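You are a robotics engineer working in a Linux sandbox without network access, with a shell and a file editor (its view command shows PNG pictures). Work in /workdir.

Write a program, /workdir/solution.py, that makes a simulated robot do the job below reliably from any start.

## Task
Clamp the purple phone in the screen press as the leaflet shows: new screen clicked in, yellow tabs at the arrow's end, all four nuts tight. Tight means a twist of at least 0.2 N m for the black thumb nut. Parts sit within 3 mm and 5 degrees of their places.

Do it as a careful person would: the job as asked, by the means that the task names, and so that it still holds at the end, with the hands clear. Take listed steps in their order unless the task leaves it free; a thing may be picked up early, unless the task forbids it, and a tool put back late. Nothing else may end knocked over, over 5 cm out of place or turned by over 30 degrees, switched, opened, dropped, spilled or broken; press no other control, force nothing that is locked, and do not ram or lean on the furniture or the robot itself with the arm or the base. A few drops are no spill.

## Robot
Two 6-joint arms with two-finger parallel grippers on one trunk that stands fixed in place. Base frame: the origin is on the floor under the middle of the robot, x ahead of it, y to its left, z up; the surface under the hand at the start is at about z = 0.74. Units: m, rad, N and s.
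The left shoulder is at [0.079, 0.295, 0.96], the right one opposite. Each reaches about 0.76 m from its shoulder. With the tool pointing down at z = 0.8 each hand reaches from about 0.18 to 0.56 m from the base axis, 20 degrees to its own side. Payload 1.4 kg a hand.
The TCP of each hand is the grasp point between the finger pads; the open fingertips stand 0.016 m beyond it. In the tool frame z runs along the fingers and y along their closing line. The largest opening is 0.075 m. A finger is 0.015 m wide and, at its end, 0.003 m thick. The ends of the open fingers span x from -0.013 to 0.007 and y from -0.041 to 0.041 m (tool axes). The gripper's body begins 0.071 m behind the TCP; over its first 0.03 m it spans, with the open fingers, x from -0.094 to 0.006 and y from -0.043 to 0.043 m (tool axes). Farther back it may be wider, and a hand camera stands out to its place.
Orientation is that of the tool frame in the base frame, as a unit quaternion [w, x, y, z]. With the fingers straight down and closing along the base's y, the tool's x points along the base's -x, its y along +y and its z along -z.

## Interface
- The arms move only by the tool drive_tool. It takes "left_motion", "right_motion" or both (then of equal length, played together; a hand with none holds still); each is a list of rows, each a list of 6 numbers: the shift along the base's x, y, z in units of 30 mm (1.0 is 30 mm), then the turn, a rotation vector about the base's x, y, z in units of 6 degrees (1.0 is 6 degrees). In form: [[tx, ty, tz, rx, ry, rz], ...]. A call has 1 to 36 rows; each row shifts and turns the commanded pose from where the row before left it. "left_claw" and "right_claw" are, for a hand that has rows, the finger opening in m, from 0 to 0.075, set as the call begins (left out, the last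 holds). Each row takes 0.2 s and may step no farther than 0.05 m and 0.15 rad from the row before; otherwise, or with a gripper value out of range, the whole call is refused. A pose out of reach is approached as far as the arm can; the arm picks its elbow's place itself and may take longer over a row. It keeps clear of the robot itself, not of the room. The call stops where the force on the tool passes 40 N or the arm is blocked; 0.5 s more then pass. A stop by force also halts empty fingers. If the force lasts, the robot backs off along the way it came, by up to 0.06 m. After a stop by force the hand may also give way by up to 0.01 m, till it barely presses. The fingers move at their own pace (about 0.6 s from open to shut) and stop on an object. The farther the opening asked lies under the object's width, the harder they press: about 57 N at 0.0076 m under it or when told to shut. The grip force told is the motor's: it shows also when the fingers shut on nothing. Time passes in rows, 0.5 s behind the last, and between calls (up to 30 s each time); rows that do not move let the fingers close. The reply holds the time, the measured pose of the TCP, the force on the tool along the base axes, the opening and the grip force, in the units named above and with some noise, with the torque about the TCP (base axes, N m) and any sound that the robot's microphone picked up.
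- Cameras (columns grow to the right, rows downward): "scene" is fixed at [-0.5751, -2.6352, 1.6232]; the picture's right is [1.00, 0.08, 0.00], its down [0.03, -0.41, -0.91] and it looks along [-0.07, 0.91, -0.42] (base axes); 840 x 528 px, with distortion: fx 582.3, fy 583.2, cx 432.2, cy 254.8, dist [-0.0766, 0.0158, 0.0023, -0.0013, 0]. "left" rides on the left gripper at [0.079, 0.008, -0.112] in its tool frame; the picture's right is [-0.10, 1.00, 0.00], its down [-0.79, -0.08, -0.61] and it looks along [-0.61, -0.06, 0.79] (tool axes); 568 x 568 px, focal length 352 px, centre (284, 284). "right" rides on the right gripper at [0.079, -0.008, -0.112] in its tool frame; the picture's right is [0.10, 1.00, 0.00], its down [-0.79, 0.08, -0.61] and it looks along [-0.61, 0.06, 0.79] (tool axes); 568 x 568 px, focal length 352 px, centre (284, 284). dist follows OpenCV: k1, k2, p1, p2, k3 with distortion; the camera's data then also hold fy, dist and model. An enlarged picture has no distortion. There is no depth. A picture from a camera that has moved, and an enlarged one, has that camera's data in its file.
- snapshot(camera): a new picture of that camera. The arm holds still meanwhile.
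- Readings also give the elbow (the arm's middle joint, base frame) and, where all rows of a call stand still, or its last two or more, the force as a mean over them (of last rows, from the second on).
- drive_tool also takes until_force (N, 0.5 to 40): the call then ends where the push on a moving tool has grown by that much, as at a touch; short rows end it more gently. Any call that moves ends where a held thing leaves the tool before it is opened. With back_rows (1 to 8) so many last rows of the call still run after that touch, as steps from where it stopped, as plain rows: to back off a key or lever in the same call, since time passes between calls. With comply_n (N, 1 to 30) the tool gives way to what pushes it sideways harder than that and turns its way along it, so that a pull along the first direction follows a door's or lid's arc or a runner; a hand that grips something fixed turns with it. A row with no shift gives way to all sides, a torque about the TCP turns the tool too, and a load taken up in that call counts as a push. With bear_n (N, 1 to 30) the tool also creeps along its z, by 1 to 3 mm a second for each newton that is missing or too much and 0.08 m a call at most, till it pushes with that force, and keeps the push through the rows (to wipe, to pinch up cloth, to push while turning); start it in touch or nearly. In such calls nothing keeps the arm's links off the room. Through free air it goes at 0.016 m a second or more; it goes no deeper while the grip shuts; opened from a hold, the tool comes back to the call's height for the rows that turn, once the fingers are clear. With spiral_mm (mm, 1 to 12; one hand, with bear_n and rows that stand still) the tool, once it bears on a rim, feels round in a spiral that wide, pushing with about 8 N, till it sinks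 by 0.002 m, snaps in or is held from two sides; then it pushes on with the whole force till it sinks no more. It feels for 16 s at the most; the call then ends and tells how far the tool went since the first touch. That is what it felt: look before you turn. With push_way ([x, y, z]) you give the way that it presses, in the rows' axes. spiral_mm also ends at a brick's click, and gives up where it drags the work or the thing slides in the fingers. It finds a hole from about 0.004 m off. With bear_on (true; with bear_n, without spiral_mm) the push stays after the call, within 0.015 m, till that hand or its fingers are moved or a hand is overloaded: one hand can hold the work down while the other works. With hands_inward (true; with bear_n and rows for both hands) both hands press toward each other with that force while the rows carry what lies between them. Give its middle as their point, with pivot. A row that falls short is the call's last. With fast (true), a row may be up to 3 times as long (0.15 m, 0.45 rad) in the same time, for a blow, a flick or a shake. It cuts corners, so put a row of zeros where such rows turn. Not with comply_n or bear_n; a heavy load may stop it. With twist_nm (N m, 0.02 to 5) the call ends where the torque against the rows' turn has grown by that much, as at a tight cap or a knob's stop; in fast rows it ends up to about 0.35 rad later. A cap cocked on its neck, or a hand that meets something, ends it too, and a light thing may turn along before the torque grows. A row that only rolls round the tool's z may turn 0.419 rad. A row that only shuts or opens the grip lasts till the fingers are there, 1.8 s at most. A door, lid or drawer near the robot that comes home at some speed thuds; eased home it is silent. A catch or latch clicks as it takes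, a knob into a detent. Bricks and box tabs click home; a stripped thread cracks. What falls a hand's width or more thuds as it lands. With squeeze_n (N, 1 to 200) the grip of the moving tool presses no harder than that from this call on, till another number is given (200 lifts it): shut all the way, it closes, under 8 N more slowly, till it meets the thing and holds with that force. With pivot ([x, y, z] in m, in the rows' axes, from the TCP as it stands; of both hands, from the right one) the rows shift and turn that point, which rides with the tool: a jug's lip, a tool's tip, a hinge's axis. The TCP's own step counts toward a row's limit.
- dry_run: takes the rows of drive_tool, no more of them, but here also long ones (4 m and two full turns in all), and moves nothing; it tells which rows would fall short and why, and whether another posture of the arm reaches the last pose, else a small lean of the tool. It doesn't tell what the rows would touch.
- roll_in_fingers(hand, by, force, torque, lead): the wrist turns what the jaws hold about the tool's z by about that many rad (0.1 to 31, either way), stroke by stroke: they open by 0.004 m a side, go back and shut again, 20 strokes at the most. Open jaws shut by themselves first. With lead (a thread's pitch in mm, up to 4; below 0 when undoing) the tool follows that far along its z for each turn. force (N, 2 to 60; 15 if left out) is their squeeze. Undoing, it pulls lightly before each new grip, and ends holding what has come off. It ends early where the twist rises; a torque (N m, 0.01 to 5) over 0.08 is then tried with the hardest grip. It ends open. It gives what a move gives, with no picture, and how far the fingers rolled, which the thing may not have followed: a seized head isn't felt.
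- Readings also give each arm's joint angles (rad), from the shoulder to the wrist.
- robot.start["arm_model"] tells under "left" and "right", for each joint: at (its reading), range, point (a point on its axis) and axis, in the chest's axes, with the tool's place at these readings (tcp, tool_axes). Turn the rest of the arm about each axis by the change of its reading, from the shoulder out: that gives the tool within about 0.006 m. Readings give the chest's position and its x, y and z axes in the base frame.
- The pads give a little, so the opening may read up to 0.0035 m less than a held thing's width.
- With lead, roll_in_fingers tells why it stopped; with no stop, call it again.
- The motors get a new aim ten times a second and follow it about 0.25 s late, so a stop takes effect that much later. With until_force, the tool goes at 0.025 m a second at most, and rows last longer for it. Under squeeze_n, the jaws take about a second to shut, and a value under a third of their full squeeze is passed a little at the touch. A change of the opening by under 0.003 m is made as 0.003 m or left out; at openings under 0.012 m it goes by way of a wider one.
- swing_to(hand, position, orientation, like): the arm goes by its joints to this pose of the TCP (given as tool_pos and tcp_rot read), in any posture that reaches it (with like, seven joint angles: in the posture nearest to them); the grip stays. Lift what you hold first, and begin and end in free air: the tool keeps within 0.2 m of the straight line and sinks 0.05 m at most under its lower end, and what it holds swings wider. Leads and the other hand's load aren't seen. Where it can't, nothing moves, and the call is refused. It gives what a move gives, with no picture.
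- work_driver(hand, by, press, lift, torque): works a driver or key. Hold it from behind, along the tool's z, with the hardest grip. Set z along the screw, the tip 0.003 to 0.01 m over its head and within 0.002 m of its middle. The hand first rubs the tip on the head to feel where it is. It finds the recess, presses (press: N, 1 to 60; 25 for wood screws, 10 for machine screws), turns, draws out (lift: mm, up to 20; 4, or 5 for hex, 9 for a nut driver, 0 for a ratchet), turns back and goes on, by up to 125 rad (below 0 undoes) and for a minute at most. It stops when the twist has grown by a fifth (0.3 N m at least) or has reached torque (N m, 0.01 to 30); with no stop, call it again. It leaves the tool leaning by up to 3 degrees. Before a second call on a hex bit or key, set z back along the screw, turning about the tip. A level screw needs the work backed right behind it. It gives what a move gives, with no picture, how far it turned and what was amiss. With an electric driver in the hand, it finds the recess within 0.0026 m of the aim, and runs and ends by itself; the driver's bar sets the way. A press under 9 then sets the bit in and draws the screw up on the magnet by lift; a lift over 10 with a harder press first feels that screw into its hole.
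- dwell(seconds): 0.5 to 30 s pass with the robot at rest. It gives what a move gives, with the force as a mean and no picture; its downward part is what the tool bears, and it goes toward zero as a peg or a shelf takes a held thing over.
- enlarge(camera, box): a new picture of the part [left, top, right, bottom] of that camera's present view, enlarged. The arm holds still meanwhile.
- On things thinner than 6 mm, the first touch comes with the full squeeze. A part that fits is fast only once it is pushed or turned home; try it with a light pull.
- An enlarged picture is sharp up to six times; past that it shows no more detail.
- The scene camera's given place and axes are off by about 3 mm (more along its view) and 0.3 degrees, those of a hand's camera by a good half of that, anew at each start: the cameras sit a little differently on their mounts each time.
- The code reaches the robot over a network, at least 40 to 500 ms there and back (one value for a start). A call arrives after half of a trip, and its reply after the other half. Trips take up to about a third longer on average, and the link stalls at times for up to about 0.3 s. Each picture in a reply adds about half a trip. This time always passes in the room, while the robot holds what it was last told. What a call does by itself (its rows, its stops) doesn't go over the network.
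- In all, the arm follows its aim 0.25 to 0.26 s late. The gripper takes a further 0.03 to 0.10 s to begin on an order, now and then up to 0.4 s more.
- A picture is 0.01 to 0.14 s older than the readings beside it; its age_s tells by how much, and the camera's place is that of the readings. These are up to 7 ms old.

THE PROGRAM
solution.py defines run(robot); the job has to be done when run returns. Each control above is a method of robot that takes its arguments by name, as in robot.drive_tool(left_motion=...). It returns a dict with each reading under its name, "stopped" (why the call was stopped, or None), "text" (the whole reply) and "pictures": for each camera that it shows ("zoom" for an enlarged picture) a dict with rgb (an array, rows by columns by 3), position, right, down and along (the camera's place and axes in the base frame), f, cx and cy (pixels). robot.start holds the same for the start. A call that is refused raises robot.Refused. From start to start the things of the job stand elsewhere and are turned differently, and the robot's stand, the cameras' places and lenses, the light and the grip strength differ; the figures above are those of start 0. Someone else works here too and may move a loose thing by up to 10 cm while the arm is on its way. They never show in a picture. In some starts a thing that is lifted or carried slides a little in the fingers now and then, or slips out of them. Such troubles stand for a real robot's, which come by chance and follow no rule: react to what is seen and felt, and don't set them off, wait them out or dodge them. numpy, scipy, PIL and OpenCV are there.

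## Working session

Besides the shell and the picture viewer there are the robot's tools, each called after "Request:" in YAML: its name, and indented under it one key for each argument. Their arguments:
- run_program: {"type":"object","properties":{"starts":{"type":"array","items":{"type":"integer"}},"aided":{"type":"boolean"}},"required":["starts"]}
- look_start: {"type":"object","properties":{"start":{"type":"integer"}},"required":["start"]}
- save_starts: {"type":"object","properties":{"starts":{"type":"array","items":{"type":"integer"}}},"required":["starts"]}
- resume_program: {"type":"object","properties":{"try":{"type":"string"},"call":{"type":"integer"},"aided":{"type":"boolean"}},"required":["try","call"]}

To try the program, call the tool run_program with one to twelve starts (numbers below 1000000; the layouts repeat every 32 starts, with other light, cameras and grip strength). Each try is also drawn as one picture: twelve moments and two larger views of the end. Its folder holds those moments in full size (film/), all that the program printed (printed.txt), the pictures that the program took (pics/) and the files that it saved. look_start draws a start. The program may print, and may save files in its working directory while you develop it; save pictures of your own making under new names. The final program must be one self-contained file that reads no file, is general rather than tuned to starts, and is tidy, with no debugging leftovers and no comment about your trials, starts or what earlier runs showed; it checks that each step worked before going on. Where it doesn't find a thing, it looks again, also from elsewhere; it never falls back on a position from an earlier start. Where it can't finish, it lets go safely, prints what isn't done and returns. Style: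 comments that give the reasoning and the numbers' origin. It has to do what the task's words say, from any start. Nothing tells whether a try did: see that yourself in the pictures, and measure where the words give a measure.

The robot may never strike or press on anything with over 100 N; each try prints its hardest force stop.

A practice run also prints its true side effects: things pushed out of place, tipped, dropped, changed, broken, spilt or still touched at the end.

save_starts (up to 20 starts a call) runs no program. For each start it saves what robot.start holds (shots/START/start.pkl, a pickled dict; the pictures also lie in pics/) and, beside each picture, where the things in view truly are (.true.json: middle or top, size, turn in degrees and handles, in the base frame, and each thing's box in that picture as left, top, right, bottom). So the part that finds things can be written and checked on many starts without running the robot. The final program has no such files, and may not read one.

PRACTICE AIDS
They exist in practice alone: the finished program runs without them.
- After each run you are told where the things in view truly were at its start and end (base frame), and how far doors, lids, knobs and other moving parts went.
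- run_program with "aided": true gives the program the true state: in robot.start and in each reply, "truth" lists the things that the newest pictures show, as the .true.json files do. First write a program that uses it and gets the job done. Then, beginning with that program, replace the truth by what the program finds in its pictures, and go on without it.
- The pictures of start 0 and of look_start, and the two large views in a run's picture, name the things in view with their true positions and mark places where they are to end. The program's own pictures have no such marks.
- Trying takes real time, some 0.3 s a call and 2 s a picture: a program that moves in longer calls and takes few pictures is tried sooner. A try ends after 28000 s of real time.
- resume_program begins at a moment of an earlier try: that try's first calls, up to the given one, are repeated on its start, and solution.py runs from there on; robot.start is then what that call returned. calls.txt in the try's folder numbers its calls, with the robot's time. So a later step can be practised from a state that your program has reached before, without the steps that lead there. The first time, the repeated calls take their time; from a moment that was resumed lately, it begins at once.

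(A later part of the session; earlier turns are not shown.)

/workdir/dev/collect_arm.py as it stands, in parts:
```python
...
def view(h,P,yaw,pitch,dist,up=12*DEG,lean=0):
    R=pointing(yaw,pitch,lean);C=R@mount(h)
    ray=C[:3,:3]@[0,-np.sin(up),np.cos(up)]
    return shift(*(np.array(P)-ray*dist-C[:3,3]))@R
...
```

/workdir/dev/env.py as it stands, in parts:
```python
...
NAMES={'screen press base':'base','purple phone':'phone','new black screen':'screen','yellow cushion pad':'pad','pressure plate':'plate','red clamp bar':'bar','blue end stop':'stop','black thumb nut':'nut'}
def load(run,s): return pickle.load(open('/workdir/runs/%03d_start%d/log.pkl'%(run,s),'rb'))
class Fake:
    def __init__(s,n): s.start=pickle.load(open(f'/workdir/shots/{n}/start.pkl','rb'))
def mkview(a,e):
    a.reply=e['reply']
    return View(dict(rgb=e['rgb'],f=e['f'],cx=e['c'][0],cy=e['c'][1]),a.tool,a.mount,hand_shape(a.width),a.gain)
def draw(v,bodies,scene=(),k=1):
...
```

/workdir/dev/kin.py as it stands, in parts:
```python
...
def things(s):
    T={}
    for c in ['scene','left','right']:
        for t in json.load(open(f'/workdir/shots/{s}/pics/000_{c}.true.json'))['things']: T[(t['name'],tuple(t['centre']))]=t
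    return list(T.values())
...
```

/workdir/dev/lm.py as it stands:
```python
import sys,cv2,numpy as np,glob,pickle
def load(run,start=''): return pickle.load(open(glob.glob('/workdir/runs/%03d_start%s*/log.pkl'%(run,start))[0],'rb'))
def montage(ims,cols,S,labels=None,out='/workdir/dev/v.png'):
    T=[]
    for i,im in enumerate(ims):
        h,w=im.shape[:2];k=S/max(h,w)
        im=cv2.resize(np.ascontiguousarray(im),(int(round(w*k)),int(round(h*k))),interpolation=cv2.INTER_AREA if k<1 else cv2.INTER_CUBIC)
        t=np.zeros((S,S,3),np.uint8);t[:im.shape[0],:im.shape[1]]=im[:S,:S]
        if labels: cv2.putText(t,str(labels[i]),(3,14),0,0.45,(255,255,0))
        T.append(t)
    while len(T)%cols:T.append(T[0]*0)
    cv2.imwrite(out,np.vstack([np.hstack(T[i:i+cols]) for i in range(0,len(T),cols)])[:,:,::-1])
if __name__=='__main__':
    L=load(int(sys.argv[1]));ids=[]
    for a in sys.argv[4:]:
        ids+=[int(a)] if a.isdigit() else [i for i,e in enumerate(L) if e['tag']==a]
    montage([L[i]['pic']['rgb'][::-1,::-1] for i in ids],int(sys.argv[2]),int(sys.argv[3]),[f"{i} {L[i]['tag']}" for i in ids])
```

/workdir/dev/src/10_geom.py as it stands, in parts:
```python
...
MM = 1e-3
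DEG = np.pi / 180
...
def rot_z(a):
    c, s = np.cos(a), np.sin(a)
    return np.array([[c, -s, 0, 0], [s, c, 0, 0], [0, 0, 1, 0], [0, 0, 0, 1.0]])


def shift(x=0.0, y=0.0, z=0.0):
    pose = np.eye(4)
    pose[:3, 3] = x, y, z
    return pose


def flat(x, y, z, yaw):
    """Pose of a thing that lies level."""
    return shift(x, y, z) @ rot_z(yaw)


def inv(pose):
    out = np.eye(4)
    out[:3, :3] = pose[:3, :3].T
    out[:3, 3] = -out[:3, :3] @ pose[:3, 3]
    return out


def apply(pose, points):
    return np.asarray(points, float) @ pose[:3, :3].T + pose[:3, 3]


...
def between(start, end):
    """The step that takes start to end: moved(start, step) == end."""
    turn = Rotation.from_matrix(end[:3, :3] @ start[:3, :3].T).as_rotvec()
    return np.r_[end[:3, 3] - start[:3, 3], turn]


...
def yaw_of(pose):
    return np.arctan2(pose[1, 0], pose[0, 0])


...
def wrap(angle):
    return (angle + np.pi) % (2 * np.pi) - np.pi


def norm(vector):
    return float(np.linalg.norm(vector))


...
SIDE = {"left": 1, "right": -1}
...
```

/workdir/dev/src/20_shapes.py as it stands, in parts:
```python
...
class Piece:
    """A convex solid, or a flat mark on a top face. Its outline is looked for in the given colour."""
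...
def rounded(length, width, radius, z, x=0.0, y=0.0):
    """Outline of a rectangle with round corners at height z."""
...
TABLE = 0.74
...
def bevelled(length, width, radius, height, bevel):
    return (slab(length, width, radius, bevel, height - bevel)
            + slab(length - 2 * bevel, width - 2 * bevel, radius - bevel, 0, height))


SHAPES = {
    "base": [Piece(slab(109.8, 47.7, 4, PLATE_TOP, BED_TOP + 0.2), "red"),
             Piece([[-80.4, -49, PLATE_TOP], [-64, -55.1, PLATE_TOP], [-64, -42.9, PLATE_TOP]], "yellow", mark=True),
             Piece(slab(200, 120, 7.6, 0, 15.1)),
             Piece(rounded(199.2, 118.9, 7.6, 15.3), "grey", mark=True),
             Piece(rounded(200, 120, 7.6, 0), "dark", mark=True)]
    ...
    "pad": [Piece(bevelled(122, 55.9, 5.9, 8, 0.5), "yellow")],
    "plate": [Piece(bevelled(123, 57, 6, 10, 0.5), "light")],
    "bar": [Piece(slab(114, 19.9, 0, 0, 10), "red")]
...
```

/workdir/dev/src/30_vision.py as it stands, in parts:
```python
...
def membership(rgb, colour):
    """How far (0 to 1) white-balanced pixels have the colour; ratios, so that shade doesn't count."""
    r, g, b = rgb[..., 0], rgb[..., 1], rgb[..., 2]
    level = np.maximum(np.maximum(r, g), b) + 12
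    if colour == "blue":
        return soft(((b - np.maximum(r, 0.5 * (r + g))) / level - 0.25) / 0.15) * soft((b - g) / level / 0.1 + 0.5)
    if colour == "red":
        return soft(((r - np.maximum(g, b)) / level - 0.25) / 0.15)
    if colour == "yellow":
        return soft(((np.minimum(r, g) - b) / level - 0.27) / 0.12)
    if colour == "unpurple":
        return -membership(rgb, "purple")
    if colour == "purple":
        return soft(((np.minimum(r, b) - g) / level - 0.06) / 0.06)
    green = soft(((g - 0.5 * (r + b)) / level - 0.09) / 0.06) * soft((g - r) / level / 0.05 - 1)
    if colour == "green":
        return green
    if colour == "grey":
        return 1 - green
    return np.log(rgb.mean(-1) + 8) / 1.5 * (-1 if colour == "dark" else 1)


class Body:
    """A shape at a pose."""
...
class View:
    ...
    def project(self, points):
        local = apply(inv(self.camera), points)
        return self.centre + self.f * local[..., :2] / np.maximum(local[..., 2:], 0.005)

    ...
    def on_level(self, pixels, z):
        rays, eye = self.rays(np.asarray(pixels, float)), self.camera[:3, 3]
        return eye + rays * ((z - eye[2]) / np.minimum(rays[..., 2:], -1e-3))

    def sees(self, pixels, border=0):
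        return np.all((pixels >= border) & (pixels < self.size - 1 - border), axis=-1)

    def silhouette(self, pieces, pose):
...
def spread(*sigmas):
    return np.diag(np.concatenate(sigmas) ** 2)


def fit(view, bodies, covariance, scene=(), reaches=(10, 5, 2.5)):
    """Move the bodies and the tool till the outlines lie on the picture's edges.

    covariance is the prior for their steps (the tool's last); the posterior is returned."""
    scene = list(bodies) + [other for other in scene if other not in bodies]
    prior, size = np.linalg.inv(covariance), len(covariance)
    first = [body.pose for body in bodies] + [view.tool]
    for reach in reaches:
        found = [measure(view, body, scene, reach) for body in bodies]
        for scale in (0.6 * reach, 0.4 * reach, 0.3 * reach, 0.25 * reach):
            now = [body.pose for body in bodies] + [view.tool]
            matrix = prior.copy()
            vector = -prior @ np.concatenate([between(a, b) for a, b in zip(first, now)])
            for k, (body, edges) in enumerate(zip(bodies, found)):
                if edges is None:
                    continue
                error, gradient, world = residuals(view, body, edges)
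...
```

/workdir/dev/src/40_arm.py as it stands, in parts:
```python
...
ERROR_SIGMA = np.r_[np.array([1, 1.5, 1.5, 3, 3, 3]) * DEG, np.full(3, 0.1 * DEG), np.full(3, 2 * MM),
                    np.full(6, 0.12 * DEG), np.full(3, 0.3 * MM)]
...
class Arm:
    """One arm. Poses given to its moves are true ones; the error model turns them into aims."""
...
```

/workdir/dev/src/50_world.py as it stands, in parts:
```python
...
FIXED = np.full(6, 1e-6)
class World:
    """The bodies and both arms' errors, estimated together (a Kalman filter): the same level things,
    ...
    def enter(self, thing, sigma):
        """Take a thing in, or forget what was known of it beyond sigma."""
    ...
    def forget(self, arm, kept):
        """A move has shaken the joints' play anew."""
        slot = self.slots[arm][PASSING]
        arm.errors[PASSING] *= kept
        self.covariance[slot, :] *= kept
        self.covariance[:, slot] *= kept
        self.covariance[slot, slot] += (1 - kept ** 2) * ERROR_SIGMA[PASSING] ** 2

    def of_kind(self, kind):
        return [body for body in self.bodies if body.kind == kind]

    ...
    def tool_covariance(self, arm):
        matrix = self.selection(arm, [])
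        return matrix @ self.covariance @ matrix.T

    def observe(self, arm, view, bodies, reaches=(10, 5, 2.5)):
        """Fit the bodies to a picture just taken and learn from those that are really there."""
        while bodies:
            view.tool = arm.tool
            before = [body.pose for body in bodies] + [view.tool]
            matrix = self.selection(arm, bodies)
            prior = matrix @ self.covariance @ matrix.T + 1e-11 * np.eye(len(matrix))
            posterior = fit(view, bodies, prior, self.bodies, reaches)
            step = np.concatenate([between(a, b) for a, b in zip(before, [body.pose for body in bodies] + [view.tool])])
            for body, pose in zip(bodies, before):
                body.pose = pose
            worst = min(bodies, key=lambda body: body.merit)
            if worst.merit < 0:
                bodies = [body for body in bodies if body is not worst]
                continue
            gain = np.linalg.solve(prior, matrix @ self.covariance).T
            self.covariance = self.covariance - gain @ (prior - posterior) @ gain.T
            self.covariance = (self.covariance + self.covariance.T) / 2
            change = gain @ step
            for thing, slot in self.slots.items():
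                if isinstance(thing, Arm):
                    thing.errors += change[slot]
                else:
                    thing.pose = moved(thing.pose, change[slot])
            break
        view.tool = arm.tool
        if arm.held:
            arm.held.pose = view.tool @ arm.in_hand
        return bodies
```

View /workdir/dev/v.png

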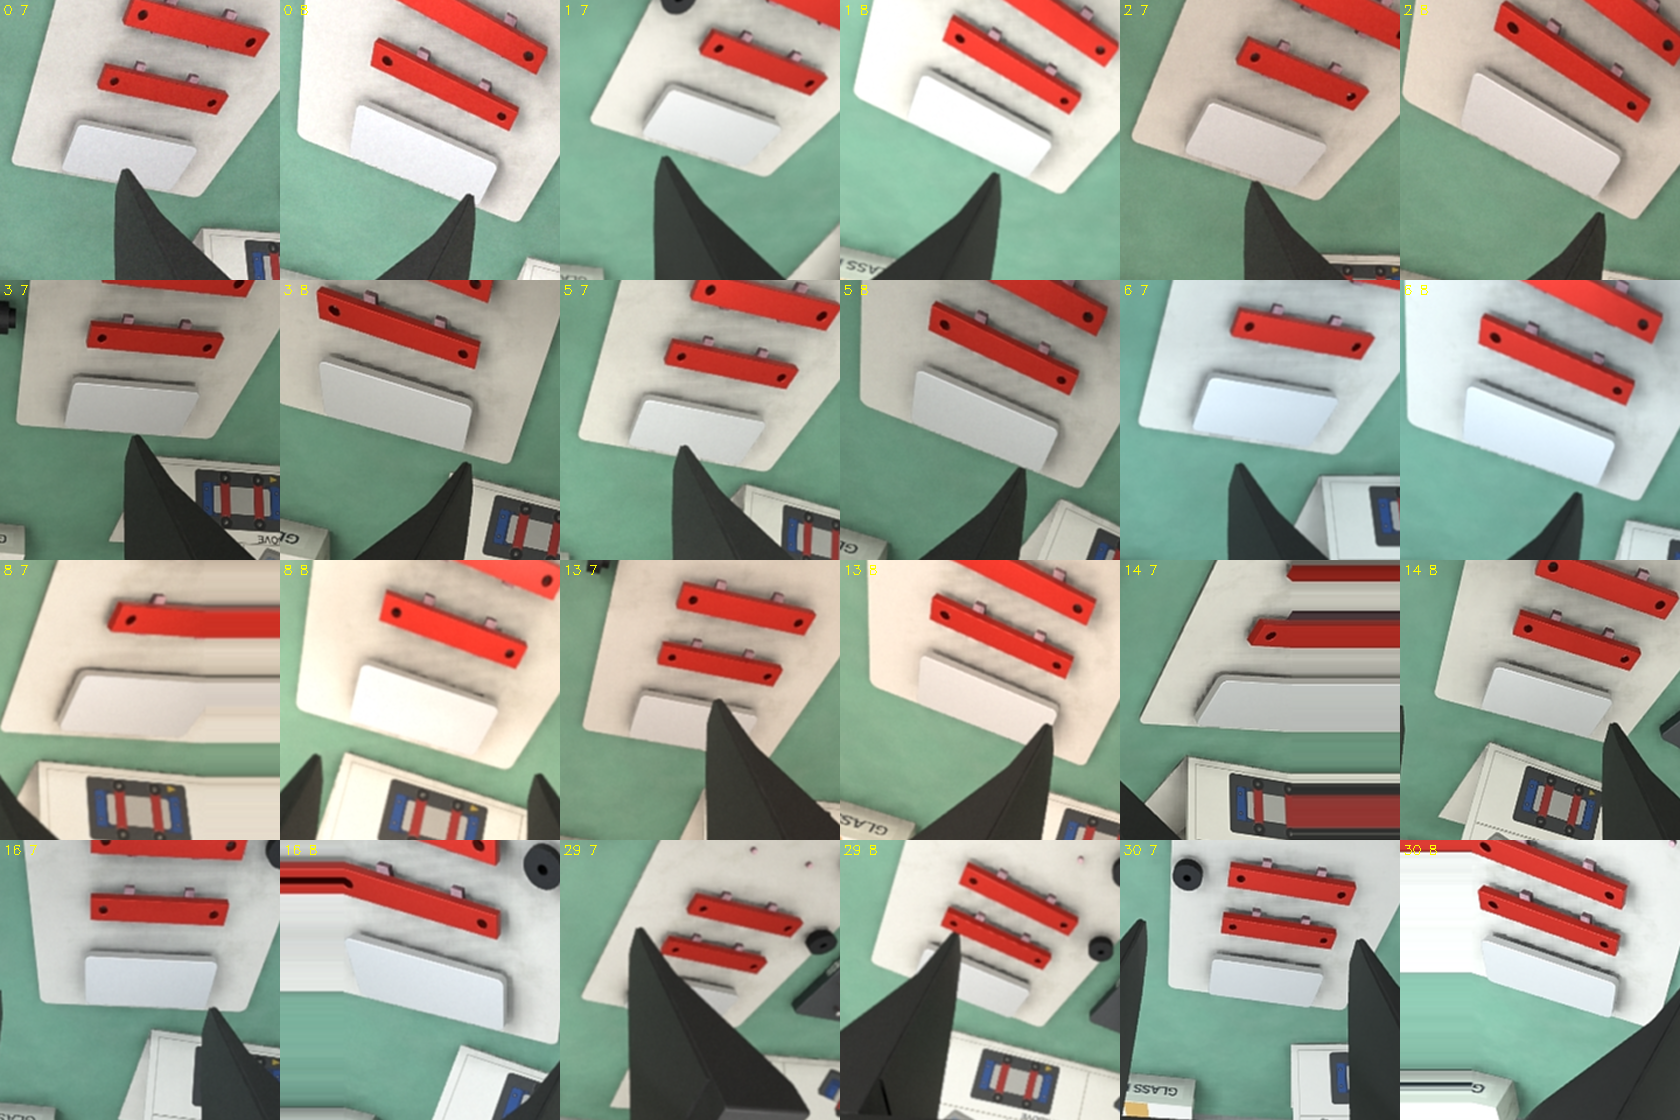

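```bash
cd /workdir/dev; python3 -c "
from env import *
ims=[];lab=[]
for s in (0,1,2,3,5,6,8,13,14,16,29,30):
    L=load(13,s);w=World();a=Arm(Fake(s),'right',w)
    t=[t for t in things(s) if t['name']=='pressure plate'][0]
    for i in (8,):
        v=mkview(a,L[i]);u=v.project(np.array(t['centre'])).astype(int)
        im=L[i]['rgb'].astype(np.float32);g=membership(im,'green')>.7;g[300:]=0
        im*=np.float32([112,157,140])/np.median(im[g],0)
        im=cv2.GaussianBlur(im,(0,0),1.2)
        f=(im[...,2]-im[...,1])/im.max(-1)
        f=cv2.getRectSubPix(f,(240,240),(float(u[0]),float(u[1])));ims.append(np.repeat(np.clip(128+f*1500,0,255).astype(np.uint8)[...,None],3,-1));lab.append(f'{s} {i}')
montage(ims,6,230,lab)
"
```

```text
(no output)
```

View /workdir/dev/v.png

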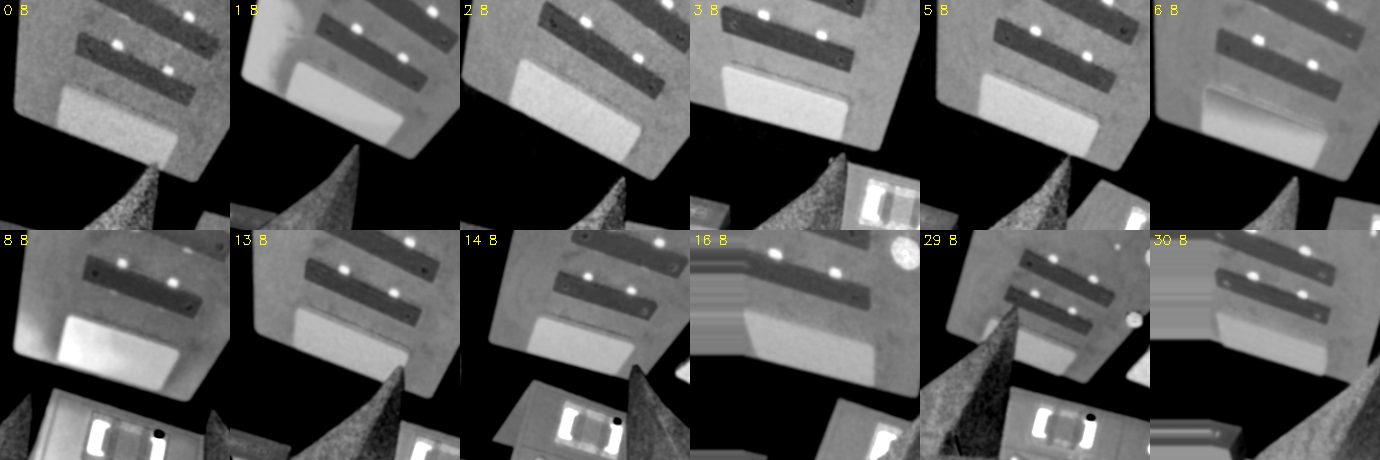

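```bash
cd /workdir/dev; python3 - <<'EOF'
import re
p='src/30_vision.py';s=open(p).read()
s=s.replace('''    return np.log(rgb.mean(-1) + 8) / 1.5 * (-1 if colour == "dark" else 1)
''','''    brightness = np.log(rgb.mean(-1) + 8) / 1.5
    if colour == "silver":
        # The plate is a few per cent bluer than the white rests.
        return brightness + 4 * np.clip((b - g) / level, -0.1, 0.07)
    return -brightness
''')
s=s.replace('''def fit(view, bodies, covariance, scene=(), reaches=(10, 5, 2.5)):
    """Move the bodies and the tool till the outlines lie on the picture's edges.

    covariance is the prior for their steps (the tool's last); the posterior is returned."""''','''def fit(view, bodies, covariance, scene=(), reaches=(10, 5, 2.5), guesses=None):
    """Move the bodies and the tool till the outlines lie on the picture's edges.

    covariance is the prior for their steps (the tool's last); the posterior is returned.
    guesses gives some bodies a pose to start the search from."""''')
s=s.replace('''    for reach in reaches:
        found =''','''    for body in bodies:
        body.pose = (guesses or {}).get(body, body.pose)
    for reach in reaches:
        found =''')
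open(p,'w').write(s)
p='src/20_shapes.py';s=open(p).read()
s=s.replace('''"plate": [Piece(bevelled(123, 57, 6, 10, 0.5), "light")],''','''"plate": [Piece(bevelled(123, 57, 6, 10, 0.5)), Piece(rounded(122.4, 56.4, 6, 10), "silver", mark=True)],''')
open(p,'w').write(s)
p='src/50_world.py';s=open(p).read()
s=s.replace("def observe(self, arm, view, bodies, reaches=(10, 5, 2.5)):","def observe(self, arm, view, bodies, reaches=(10, 5, 2.5), guesses=None):").replace("self.bodies, reaches)","self.bodies, reaches, guesses)")
open(p,'w').write(s)
EOF
cat > src/55_find.py <<'EOF'


# ---------------------------------------------------------------- finding things anywhere in a picture

MAT = np.array([112.0, 157.0, 140.0])   # the green mat's colour where the rests come out neutral
REST_TOP, RAIL_TOP = 5.0, 12.0
# For each kind: the colour of its patch, and the height (mm) at which it lies at first.
LOOKS = {"base": ("red", 0), "phone": ("purple", RAIL_TOP), "screen": ("dark", RAIL_TOP), "pad": ("yellow", RAIL_TOP),
         "bar": ("red", RAIL_TOP), "stop": ("blue", 0), "plate": ("silver", RAIL_TOP)}


def white_balance(rgb, last):
    mat = membership(rgb.astype(np.float32), "green") > 0.7
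    return MAT / np.median(rgb[mat], axis=0) if mat.sum() > 8000 else last


def work_area(view):
    """Pixels that show the table within the arms' reach and are clear of the hand."""
    grid = np.stack(np.meshgrid(*map(np.arange, view.size)), -1)
    ground = view.on_level(grid, TABLE)
    hand = cv2.dilate(view.silhouette(view.fingers, view.tool), np.ones((3, 3)), iterations=int(view.f / 90))
    return (ground[..., 0] > 0.13) & (ground[..., 0] < 0.76) & (np.abs(ground[..., 1]) < 0.72) & (hand == 0)


def patches(view, colour, area):
    """The filled patches of a colour, as masks."""
    smooth = cv2.GaussianBlur(view.rgb, (0, 0), 1.2 if colour == "silver" else 0.7)
    top, tint = smooth.max(-1), (smooth[..., 2] - smooth[..., 1]) / (smooth.max(-1) + 12)
    if colour == "silver":
        masks = [(tint > least) & (tint < 0.15) & (top > 150) for least in (0.005, 0.02, 0.035)]
    elif colour == "dark":
        masks = [(top < most) & (top - smooth.min(-1) < 30) for most in (75, 105)]
    else:
        masks = [membership(smooth, colour) > 0.5]
    for mask in masks:
        mask = cv2.morphologyEx((mask & area).astype(np.uint8), cv2.MORPH_CLOSE, np.ones((3, 3)),
                                iterations=3 if colour in ("purple", "red") else 1)
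        for contour in cv2.findContours(mask, cv2.RETR_EXTERNAL, cv2.CHAIN_APPROX_SIMPLE)[0]:
            if colour != "blue":
                contour = cv2.convexHull(contour)
            if cv2.contourArea(contour) > 120:
                yield cv2.drawContours(np.zeros_like(mask), [contour], -1, 1, -1)


def middle(mask):
    moments = cv2.moments(mask, True)
    return np.array([moments["m10"], moments["m01"]]) / max(moments["m00"], 1)


def lay_on(view, patch, pieces, pose):
    """Slide a pose along the table till its silhouette lies on the patch; gives their overlap too."""
    z = apply(pose, pieces[0].points)[:, 2].mean()
    aim = view.on_level(middle(patch), z)
    pose = shift(*(aim - apply(pose, pieces[0].points).mean(0))) @ pose
    mask = view.silhouette(pieces, pose)
    if mask.any():
        pose = shift(*(aim - view.on_level(middle(mask), z))) @ pose
        mask = view.silhouette(pieces, pose)
    return cv2.countNonZero(mask & patch) / cv2.countNonZero(mask | patch), pose


def yellow_end(view, body):
    """How yellow the place of the body's tab or arrow is, less the place it would have if turned round."""
    mark = next(piece for piece in body.pieces if piece.mark and piece.colour == "yellow")
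    inner = mark.points.mean(0) + 0.4 * (mark.points - mark.points.mean(0))
    shades = []
    for pose in (body.pose, body.pose @ rot_z(np.pi)):
        pixels = view.project(apply(pose, inner))
        u, v = np.rint(pixels[view.sees(pixels)]).astype(int).T
        shades.append(membership(view.rgb[v, u], "yellow").sum() / len(inner))
    return shades[0] - shades[1]


def detect(view, kind, tool_covariance, area, height=None):
    """Bodies of a kind that the picture shows, placed as seen from the tool's believed pose."""
    colour = LOOKS[kind][0]
    z = TABLE + (LOOKS[kind][1] if height is None else height) * MM
    pieces = SHAPES[kind][:3 if kind == "stop" else 1]
    length = np.ptp(pieces[0].points, axis=0).max()
    tool, found = view.tool, []
    for patch in patches(view, colour, area):
        rim = view.on_level(cv2.findContours(patch, cv2.RETR_EXTERNAL, cv2.CHAIN_APPROX_SIMPLE)[0][0][:, 0], z + 0.01)
        _, sides, angle = cv2.minAreaRect((rim[:, :2] / MM).astype(np.float32))
        if not 0.75 < max(sides) * MM / length < 1.6:
            continue
        along = (angle + 90 * (sides[1] > sides[0])) * DEG
        turns = np.arange(0, 360, 10) if kind == "stop" else (-8, -4, 0, 4, 8)
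        tried = sorted((lay_on(view, patch, pieces, flat(0, 0, z, along + turn * DEG)) for turn in turns),
                       key=lambda item: -item[0])
        # A stop seen from its back looks much like one turned round, so both ways are fitted.
        tried = tried[:1] + [item for item in tried if item[1][:3, 0] @ tried[0][1][:3, 0] < -0.8][:1]
        fitted = []
        for overlap, pose in tried:
            if overlap > 0.62:
                body = Body(kind, pose)
                covariance = spread([0.02, 0.02, 0.001], np.array([0.3, 0.3, 15]) * DEG, np.zeros(6))
                covariance[6:, 6:] = tool_covariance + 1e-10 * np.eye(6)
                fit(view, [body], covariance, reaches=(8, 5, 3, 2.5))
                body.pose, view.tool = tool @ inv(view.tool) @ body.pose, tool
                fitted.append(body)
        body = max(fitted, key=lambda body: body.merit, default=None)
        if body is None or body.merit < 0.1 or any(norm((body.pose - old.pose)[:2, 3]) < 0.015 for old in found):
            continue
        if kind in ("base", "phone", "screen"):
            vote = yellow_end(view, body)
            if abs(vote) < 0.4:
                continue
            body.pose = body.pose @ rot_z(np.pi * (vote < 0))
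        found.append(body)
    return found
EOF
cat > t6.py <<'EOF'
from env import *
def truth(s):
    o=[]
    for t in things(s):
        if t['name'] in NAMES:
            k=NAMES[t['name']];o.append((k,np.array(t['centre']),t['yaw']+(180 if k=='stop' else 0),t))
    return o
if __name__=='__main__':
  for s in map(int,sys.argv[1:]):
    L=load(13,s);w=World();f=Fake(s);A={h:Arm(f,h,w) for h in SIDE};T=truth(s);ims=[];t0=time.time()
    for i,e in enumerate(L):
        if e['tag']!='survey': continue
        a=A[e['hand']];a.gain=white_balance(e['rgb'],a.gain);v=mkview(a,e);area=work_area(v);B=[]
        for k in LOOKS: B+=detect(v,k,w.tool_covariance(a),area)
        o=''
        for b in B:
            k,c,y,_=min((t for t in T if t[0]==b.kind),key=lambda t:norm(t[1][:2]-b.pose[:2,3]))
            dy=wrap(yaw_of(b.pose)-y*DEG)/DEG
            if b.kind in('bar','pad','plate'): dy=(dy+90)%180-90
            o+=f' {b.kind}:{b.support:.2f}/{norm(c[:2]-b.pose[:2,3])/MM:.0f}/{dy:.0f}'
        print(s,i,o);ims.append(draw(v,B))
    print(time.time()-t0)
    montage(ims,4,440)
EOF
python3 t6.py 0 3 6
```

```text
0 0  phone:0.87/20/-1 screen:0.83/23/-1 pad:0.84/26/2 stop:1.00/28/0 plate:0.63/576/6
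0 1  base:0.70/22/-2 screen:0.82/15/-1 pad:1.00/16/-1
0 2  base:0.78/13/-2 plate:1.00/20/-2
0 3  base:0.73/11/-2 pad:0.85/8/-1 bar:0.65/23/-1 bar:0.89/17/-1 stop:1.00/14/-1 stop:0.95/15/-1
0 6  plate:1.00/14/-1
0 7  bar:0.98/22/-1 bar:0.90/21/-2 plate:0.94/18/-4
0 8  base:0.82/24/-2 pad:0.95/33/-2 bar:0.99/17/-3 bar:0.99/18/-3 stop:0.98/26/-1 plate:0.95/14/-2
0 9  stop:0.80/22/-2
5.064274072647095
3 0  base:0.66/12/1 phone:0.80/10/-1 screen:0.68/11/-0 pad:0.82/23/-0 stop:0.95/11/0 stop:0.93/13/-2 plate:1.00/615/9
3 1  base:0.73/11/-1 screen:0.83/9/-0 pad:1.00/7/-0 stop:0.92/10/0
3 2  base:0.78/9/0 plate:0.93/14/1
3 3  base:0.79/10/-0 bar:0.74/29/1 bar:0.63/9/0 stop:0.94/10/0 stop:0.95/10/-1
3 6  plate:0.94/46/-0
3 7  bar:1.00/9/-1 bar:1.00/8/-1 plate:0.73/36/-0 plate:0.98/13/-1
3 8  base:0.82/16/-2 pad:0.87/48/0 bar:0.99/17/-2 bar:1.00/16/-2 stop:0.98/10/-2 plate:0.97/20/-1
3 9  screen:0.76/41/-3 bar:0.98/24/0 stop:1.00/14/-1 stop:0.98/15/-1
5.282093524932861
6 0  base:0.78/13/-2 phone:0.74/3/-2 screen:0.75/15/-2 screen:0.72/85/-2 pad:0.98/4/-3 stop:1.00/13/-1 plate:0.93/652/-12
6 1  base:0.87/8/-2 screen:0.81/6/-2 pad:1.00/4/-2 stop:0.95/7/-2
6 2  base:0.97/7/-2 stop:1.00/5/-2 plate:0.96/37/-2 plate:0.98/12/-3
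6 3  base:0.80/4/-2 pad:0.88/18/-2 bar:0.79/10/-2 bar:0.96/7/-3 stop:0.92/11/-3 stop:0.98/4/-2
6 6  stop:1.00/30/4
6 7  bar:0.94/5/4 bar:0.67/9/4 plate:0.95/11/2
6 8  base:0.82/6/4 bar:0.96/16/4 bar:0.99/15/4 stop:0.97/12/6 stop:0.94/10/4 plate:0.95/14/5
6 9  stop:1.00/25/5 stop:1.00/7/5
7.508692741394043
```

```bash
cd /workdir/dev; python3 t6.py 3 >/dev/null
```

```text
(no output)
```

View /workdir/dev/v.png

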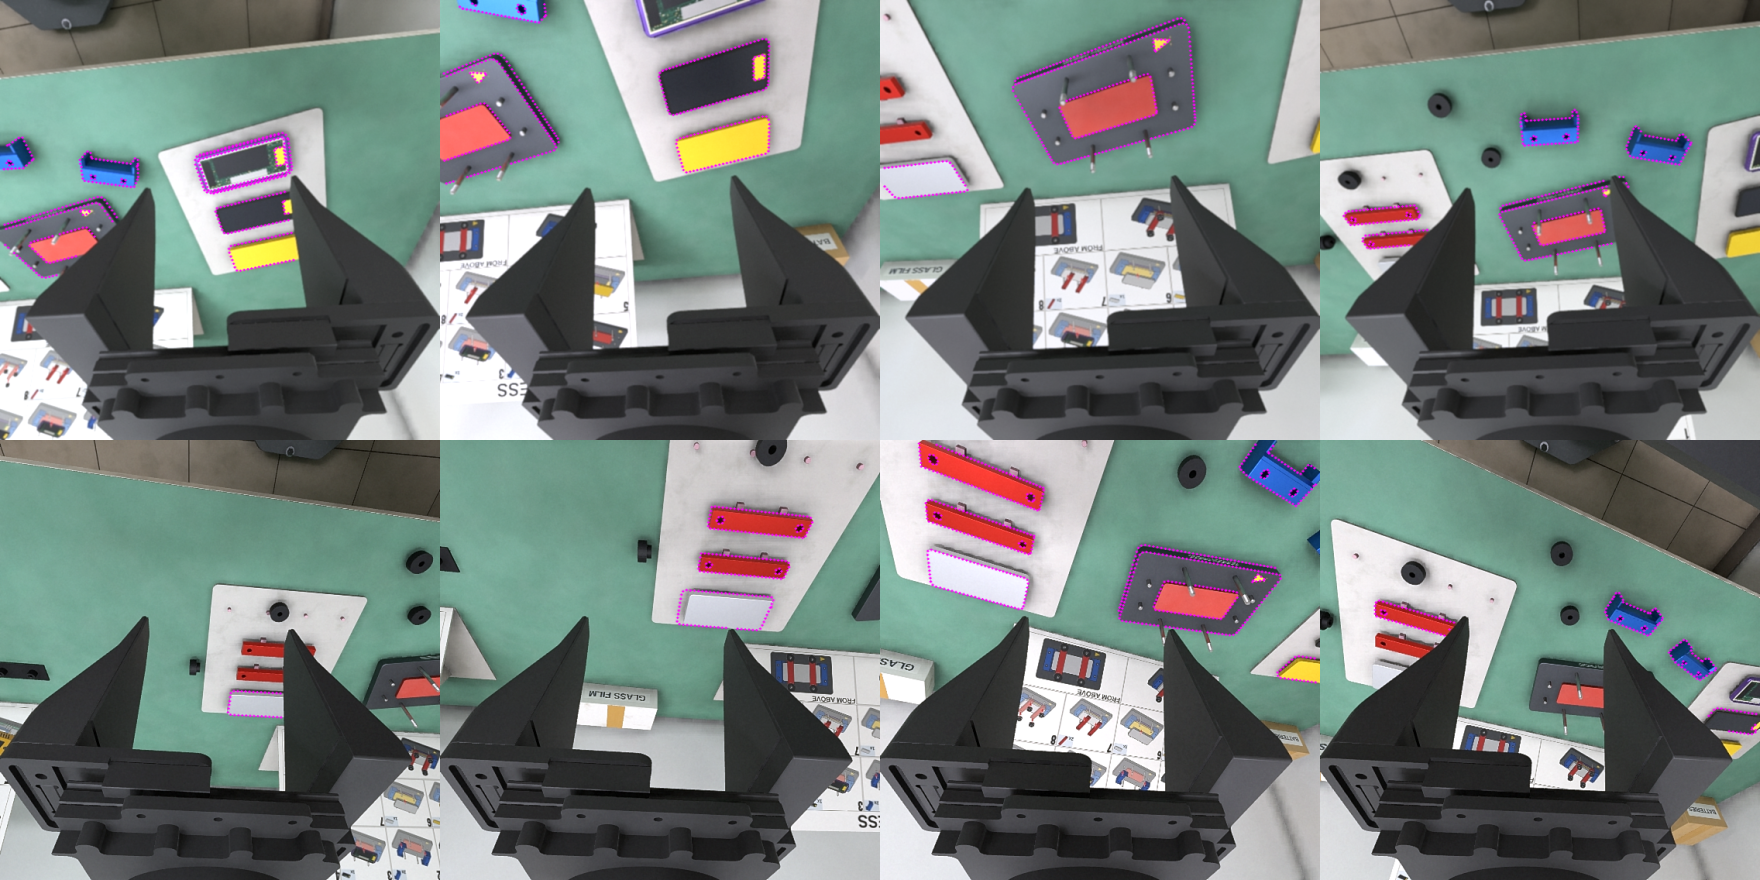

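```bash
cd /workdir/dev; python3 - <<'EOF'
p='src/55_find.py';s=open(p).read()
s=s.replace('''            if colour != "blue":
                contour = cv2.convexHull(contour)
            if cv2.contourArea(contour) > 120:
                yield cv2.drawContours(np.zeros_like(mask), [contour], -1, 1, -1)
''','''            if colour != "blue":
                contour = cv2.convexHull(contour)
            if cv2.contourArea(contour) > 120:
                patch = cv2.drawContours(np.zeros_like(mask), [contour], -1, 1, -1)
                # Only the phone is a ring of its colour; inside it are a dark and a pale part.
                if colour == "purple" or mask[patch > 0].mean() > 0.75:
                    yield patch
''')
s=s.replace('''        if kind in ("base", "phone", "screen"):
''','''        shape = view.silhouette(pieces, body.pose)
        if area[shape > 0].mean() < 0.85 or not view.sees(view.project(apply(body.pose, pieces[0].points)), -8).all():
            continue
        around = cv2.dilate(shape, np.ones((9, 9))) > 0
        if kind == "screen" and membership(view.rgb[around], "purple").mean() > 0.22:
            continue
        if kind in ("base", "phone", "screen"):
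''')
open(p,'w').write(s)
EOF
cat > src/57_map.py <<'EOF'


# A thing that lies level on a known surface: its place and turn are open, the rest is all but known.
LYING = np.r_[0.05, 0.05, 0.3 * MM, np.array([0.15, 0.15, 20]) * DEG]
SINGLE = ("base", "phone", "screen", "pad")
TWO_WAY = ("bar", "pad", "plate")   # these look and work the same when turned round


def levelled(pose, height):
    return flat(pose[0, 3], pose[1, 3], TABLE + height * MM, yaw_of(pose))


def turned_like(pose, kind, other):
    return pose @ rot_z(np.pi) if kind in TWO_WAY and pose[:3, 0] @ other[:3, 0] < 0 else pose


def register(world, arm, view, kinds):
    """Put what a survey picture shows of these kinds on the map, or improve what is on it."""
    view.tool = arm.tool
    area, guesses = work_area(view), {}
    for kind in kinds:
        for seen in detect(view, kind, world.tool_covariance(arm), area):
            # Bars lie 55 mm apart, so whatever is nearer than half of that is the same thing.
            known = [body for body in world.of_kind(kind)
                     if kind in SINGLE or norm((body.pose - seen.pose)[:2, 3]) < 0.027]
            if not known:
                known = [Body(kind, levelled(seen.pose, LOOKS[kind][1]))]
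                world.enter(known[0], LYING)
            guesses[known[0]] = turned_like(seen.pose, kind, known[0].pose)
    return world.observe(arm, view, list(guesses), (4, 3, 2.5), guesses)
EOF
cat > t7.py <<'EOF'
from t6 import *
def align(w,T):
    P=[];Q=[]
    for b in w.bodies:
        c=min((t for t in T if t[0]==b.kind),key=lambda t:norm(t[1][:2]-b.pose[:2,3]))
        P.append(b.pose[:2,3]);Q.append(c[1][:2])
    P=np.array(P);Q=np.array(Q);p=P-P.mean(0);q=Q-Q.mean(0)
    a=np.arctan2((p[:,0]*q[:,1]-p[:,1]*q[:,0]).sum(),(p*q).sum());R=rot_z(a)[:2,:2]
    return a,(p@R.T-q)/MM,(P.mean(0)-Q.mean(0))/MM
def survey(s,passes=2,verbose=True):
    L=load(13,s);w=World();f=Fake(s);A={h:Arm(f,h,w) for h in SIDE};T=truth(s)
    for ps in range(passes):
        w.__init__()
        for a in A.values(): w.enter(a,ERROR_SIGMA)
        for i in (0,1,2,3,8,7,6,9):
            e=L[i];a=A[e['hand']];a.gain=white_balance(e['rgb'],a.gain);w.forget(a,0);v=mkview(a,e)
            register(w,a,v,SINGLE)
            if ps: register(w,a,v,('bar','stop','plate'))
        an,E,off=align(w,T)
        if verbose and ps: print(s,ps,f'{an/DEG:.1f}',off.round(),' '.join(f'{b.kind}:{norm(e):.1f}' for b,e in zip(w.bodies,E)))
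    return w,A,L
if __name__=='__main__':
  for s in map(int,sys.argv[1:]):
    t0=time.time();w,A,L=survey(s)
    for a in A.values(): print('   ',a.errors[:9]/DEG,a.errors[9:12]/MM, np.sqrt(np.diag(w.tool_covariance(a)))*[1e3,1e3,1e3,57,57,57])
EOF
python3 t7.py 0 1 2 3 5 6 8 13 14 16 29 30
```

```text
0 1 1.4 [ 7. -9.] phone:1.9 screen:1.7 pad:1.9 base:1.8 bar:0.4 stop:1.8 stop:1.4 bar:0.6 plate:0.5
    [ 1.39 -0.89  0.22 -2.74  0.81  1.39 -0.    0.03  0.02] [-1.3   1.26 -1.23] [2.62 2.62 0.81 0.16 0.16 0.39]
    [-1.64 -0.73 -0.45  3.12 -1.42 -1.89  0.07 -0.02  0.  ] [ 1.31 -1.21  0.41] [2.42 2.58 1.21 0.25 0.28 0.41]
1 1 -0.8 [-8.  5.] stop:3.0 base:1.4 phone:2.3 screen:5.8 stop:1.1 bar:2.1 plate:1.6 bar:2.7
    [-1.53 -0.02 -0.31  3.1  -1.48 -0.55  0.03 -0.01 -0.01] [1.37 0.76 0.62] [2.18 2.38 1.29 0.22 0.27 0.43]
    [ 1.9  -0.46 -0.56 -0.08  2.07  1.98  0.03 -0.02 -0.01] [-1.3  -0.81  0.36] [2.26 2.47 1.33 0.25 0.24 0.4 ]
2 1 -1.1 [-15.   6.] pad:0.9 stop:1.9 base:0.7 screen:0.8 bar:1.3 stop:0.9 bar:1.9 plate:1.0
    [-0.44 -1.17  0.74  3.65  1.23 -0.89  0.09  0.03  0.01] [ 1.   -1.05 -0.42] [1.97 2.11 0.73 0.13 0.15 0.31]
    [ 1.37 -0.34 -0.64  1.96  0.35 -1.32  0.04 -0.02  0.  ] [-0.91  1.04  0.4 ] [1.97 2.21 0.96 0.15 0.21 0.32]
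3 1 -0.4 [ 6. -1.] base:1.2 phone:3.7 screen:1.8 pad:4.6 stop:1.9 stop:1.0 bar:1.9 bar:1.8 plate:2.7
    [ 0.05  3.21 -3.17  0.59  0.08  0.23 -0.14 -0.04  0.06] [ 0.09  1.21 -0.16] [2.12 2.23 0.85 0.2  0.22 0.32]
    [ 0.1  -0.3  -0.56 -1.41 -0.69 -1.48  0.05 -0.03 -0.01] [-0.18 -1.3   0.23] [1.94 2.26 0.76 0.12 0.17 0.31]
5 1 1.3 [ 6. -8.] phone:1.2 screen:1.2 pad:1.0 stop:1.8 base:0.6 plate:1.4 bar:2.4 stop:0.9 bar:2.4
    [ 1.05 -0.85 -0.2  -2.25 -1.52 -1.27  0.04  0.01  0.01] [-0.98  0.42 -0.79] [2.03 2.23 0.69 0.13 0.2  0.33]
    [-1.17 -0.47 -0.9   2.48  0.25 -2.92  0.09 -0.03  0.  ] [ 0.89 -0.39  0.42] [2.03 2.29 1.05 0.16 0.23 0.35]
6 1 -0.1 [1. 1.] base:0.5 phone:1.8 screen:1.3 pad:0.8 stop:0.7 bar:1.0 stop:0.4 bar:2.1 plate:1.2
    [-0.61  0.27 -0.78  0.75 -1.2   1.55 -0.01 -0.01  0.02] [-0.01  2.47 -0.06] [2.02 2.18 0.8  0.13 0.15 0.33]
    [-0.48  0.11 -0.73  0.8  -1.19  3.55  0.03 -0.03 -0.01] [-0.04 -2.48  0.24] [1.96 2.28 1.01 0.18 0.15 0.32]
8 1 -0.4 [-26.  17.] phone:41.9 screen:61.9 stop:36.5 plate:243.6 pad:48.1 bar:36.1 plate:37.1 bar:34.9 stop:33.4
    [ 0.55  2.23 -2.15  0.84 -0.83  0.78 -0.11 -0.06 -0.01] [-0.92  2.45  1.07] [2.17 2.55 0.66 0.17 0.21 0.39]
    [-1.26  0.27 -0.57  2.26 -0.63  0.29  0.02 -0.01  0.02] [ 0.67 -2.38 -0.16] [2.17 2.35 1.01 0.31 0.21 0.39]
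13 1 0.2 [-13.  -1.] phone:3.9 pad:3.0 stop:2.4 base:1.0 screen:1.9 stop:2.9 plate:1.0 bar:1.2 bar:0.6 stop:7.0 stop:4.5
    [ 1.04  0.94 -1.33  2.63  0.7   0.42 -0.03  0.01  0.07] [-0.36 -0.03 -0.95] [2.26 2.52 0.97 0.18 0.16 0.41]
    [ 0.09  0.12 -0.27  3.72 -0.02 -4.19 -0.   -0.01  0.  ] [0.4  0.2  0.81] [2.72 2.97 1.53 0.4  0.34 0.6 ]
14 1 0.4 [ 3. -3.] phone:1.9 screen:1.7 stop:1.2 base:0.8 pad:2.1 bar:0.8 bar:0.9 plate:0.5 stop:1.1
    [ 0.67 -0.16  0.51 -1.47  0.51  2.35 -0.05  0.01 -0.01] [-0.62  1.07 -0.54] [2.11 2.32 0.72 0.14 0.14 0.39]
    [ 0.52 -1.01 -0.22  0.94  1.8   1.11  0.08 -0.01 -0.  ] [ 0.25 -1.03  0.24] [2.2  2.34 1.25 0.27 0.18 0.37]
16 1 -0.4 [-7.  2.] phone:1.5 screen:1.5 pad:2.1 base:0.8 stop:0.3 stop:0.6 plate:0.9 bar:0.9 bar:1.5
    [-0.89  0.31  0.42  1.66 -0.46  3.49 -0.09  0.01 -0.01] [ 0.74  1.75 -0.28] [2.   2.05 0.69 0.11 0.2  0.33]
    [ 1.08 -0.81 -0.15  0.86  1.3   2.28  0.08 -0.    0.  ] [-0.86 -1.81  0.54] [1.86 2.13 0.71 0.11 0.14 0.31]
29 1 -0.0 [ 1. -3.] stop:0.6 base:0.6 phone:0.3 screen:1.2 stop:0.6 bar:1.5 bar:1.6 stop:5.0
    [-0.59 -0.71 -0.63  0.64 -1.38  2.87  0.08  0.    0.02] [ 0.26  0.61 -0.12] [2.42 2.59 1.02 0.17 0.15 0.5 ]
    [-0.04 -0.69 -0.74  2.49  0.39 -4.7   0.04 -0.02  0.  ] [-0.21 -0.62  0.48] [2.95 3.2  2.19 0.5  0.42 0.67]
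30 1 0.8 [  2. -11.] stop:1.4 phone:0.4 screen:0.8 pad:1.6 stop:0.9 base:0.3 bar:0.6 bar:1.1 plate:0.4
    [ 1.15 -0.66 -0.02 -1.56  0.61  2.15  0.05  0.   -0.01] [-0.55  0.48 -0.22] [2.17 2.17 1.07 0.21 0.21 0.34]
    [-0.39 -1.04 -0.3   1.64  1.49  0.76  0.1  -0.03 -0.01] [ 0.54 -0.46  0.53] [2.05 2.21 0.94 0.14 0.15 0.32]
```

```bash
cd /workdir/dev; cat > t8.py <<'EOF'
from env import *
def mountfit(a,v,sig=2*MM):
    f=Body('fingers',v.tool.copy(),v.fingers)
    cov=spread(np.full(3,sig),np.full(3,0.2*DEG),FIXED)
    t=v.tool;fit(v,[f],cov,reaches=(16,10,5,3))
    return f,between(np.eye(4),inv(t)@f.pose)
if __name__=='__main__':
  ims=[];R=[]
  for s in (0,1,2,3,5,6,8,13,14,16,29,30):
    L=load(13,s);w=World();fk=Fake(s);A={h:Arm(fk,h,w) for h in SIDE}
    for i in (4,5,10,11):
        e=L[i];a=A[e['hand']];a.gain=white_balance(L[3 if i<6 else 9]['rgb'],a.gain);v=mkview(a,e)
        f,d=mountfit(a,v);R.append(np.r_[d[:3]/MM,d[3:]/DEG,f.support,a.width/MM])
        if s in (0,3): ims.append(draw(v,[f]))
  R=np.array(R).reshape(-1,4,8)
  print(R.mean(0));print(R.std(0));print((R[:,0]-R[:,1]).std(0),(R[:,2]-R[:,3]).std(0))
  montage(ims,4,440)
EOF
python3 t8.py
```

```text
[[ 0.32  0.51 -0.04  0.14  0.11 -0.09  0.62 75.03]
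 [ 0.84  0.55 -0.6   0.15 -0.09 -0.11  0.76 30.22]
 [-0.91 -0.2   0.82 -0.08  0.12  0.02  0.64 75.03]
 [-0.25 -0.25  0.23 -0.2  -0.08  0.09  0.81 30.14]]
[[0.82 0.86 0.94 0.08 0.05 0.06 0.03 0.04]
 [0.78 0.79 0.93 0.09 0.08 0.08 0.11 0.16]
 [1.38 0.95 1.61 0.05 0.04 0.03 0.02 0.04]
 [1.35 0.94 1.65 0.11 0.09 0.05 0.05 0.2 ]]
[0.45 0.14 0.85 0.09 0.08 0.06 0.09 0.15] [0.18 0.05 0.36 0.07 0.07 0.06 0.05 0.18]
```

View /workdir/dev/v.png

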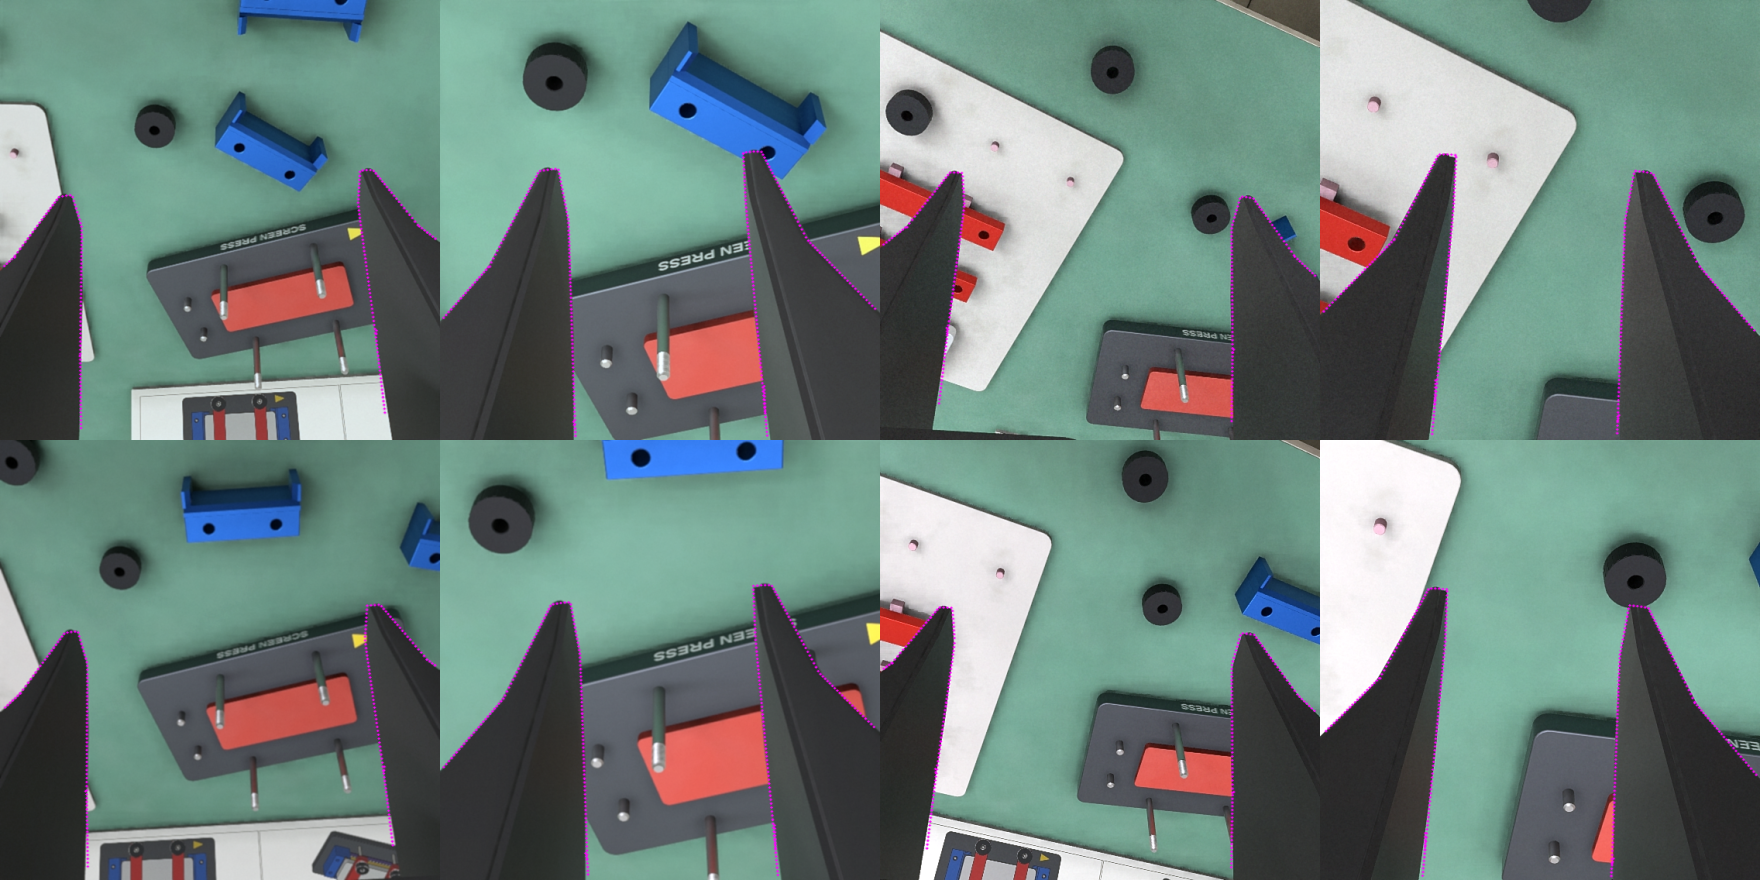

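```bash
cd /workdir/dev; python3 -c "
from t6 import *
for s in range(32):
    T=things(s);g=lambda n:[t for t in T if t['name']==n]
    b=g('screen press base')[0];l=g('leaflet')[0];r=g('clamp rest')[0];p=g('pressure plate')[0]
    R=rot_z(-r['yaw']*DEG)[:2,:2]
    loc=lambda t:(R@(np.array(t['centre'][:2])-r['centre'][:2])/MM).round().astype(int)
    print(s,b['centre'][:2],b['yaw'],'leaf',l['centre'],l['size'],l['yaw'],'rest',r['centre'][:2],r['yaw'],loc(p),[list(loc(t)) for t in g('red clamp bar')] if s<3 else '')
for s in (2,4,5,6):
    T=things(s);r=[t for t in T if t['name']=='clamp rest'][0];R=rot_z(-r['yaw']*DEG)[:2,:2]
    print([( (R@(np.array(t['centre'][:2])-r['centre'][:2])/MM).round(),t['tilt'],t['foot_top_z']) for t in T if 'nut' in t['name'] and t['tilt']>3],r['size'])
" | cut -c1-170
```

```text
0 [0.524, 0.173] -76.0 leaf [0.753, 0.231, 0.873] [0.42, 0.193, 0.265] -89.0 rest [0.469, -0.103] -96.0 [ 0 89] [[np.int64(0), np.int64(15)], [np.int64(0), np.int64(-40)]Traceback (most recent call last):
  File "<string>", line 5, in <module>
    b=g('screen press base')[0];l=g('leaflet')[0];r=g('clamp rest')[0];p=g('pressure plate')[0]
                                  ~~~~~~~~~~~~^^^
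IndexError: list index out of range
```

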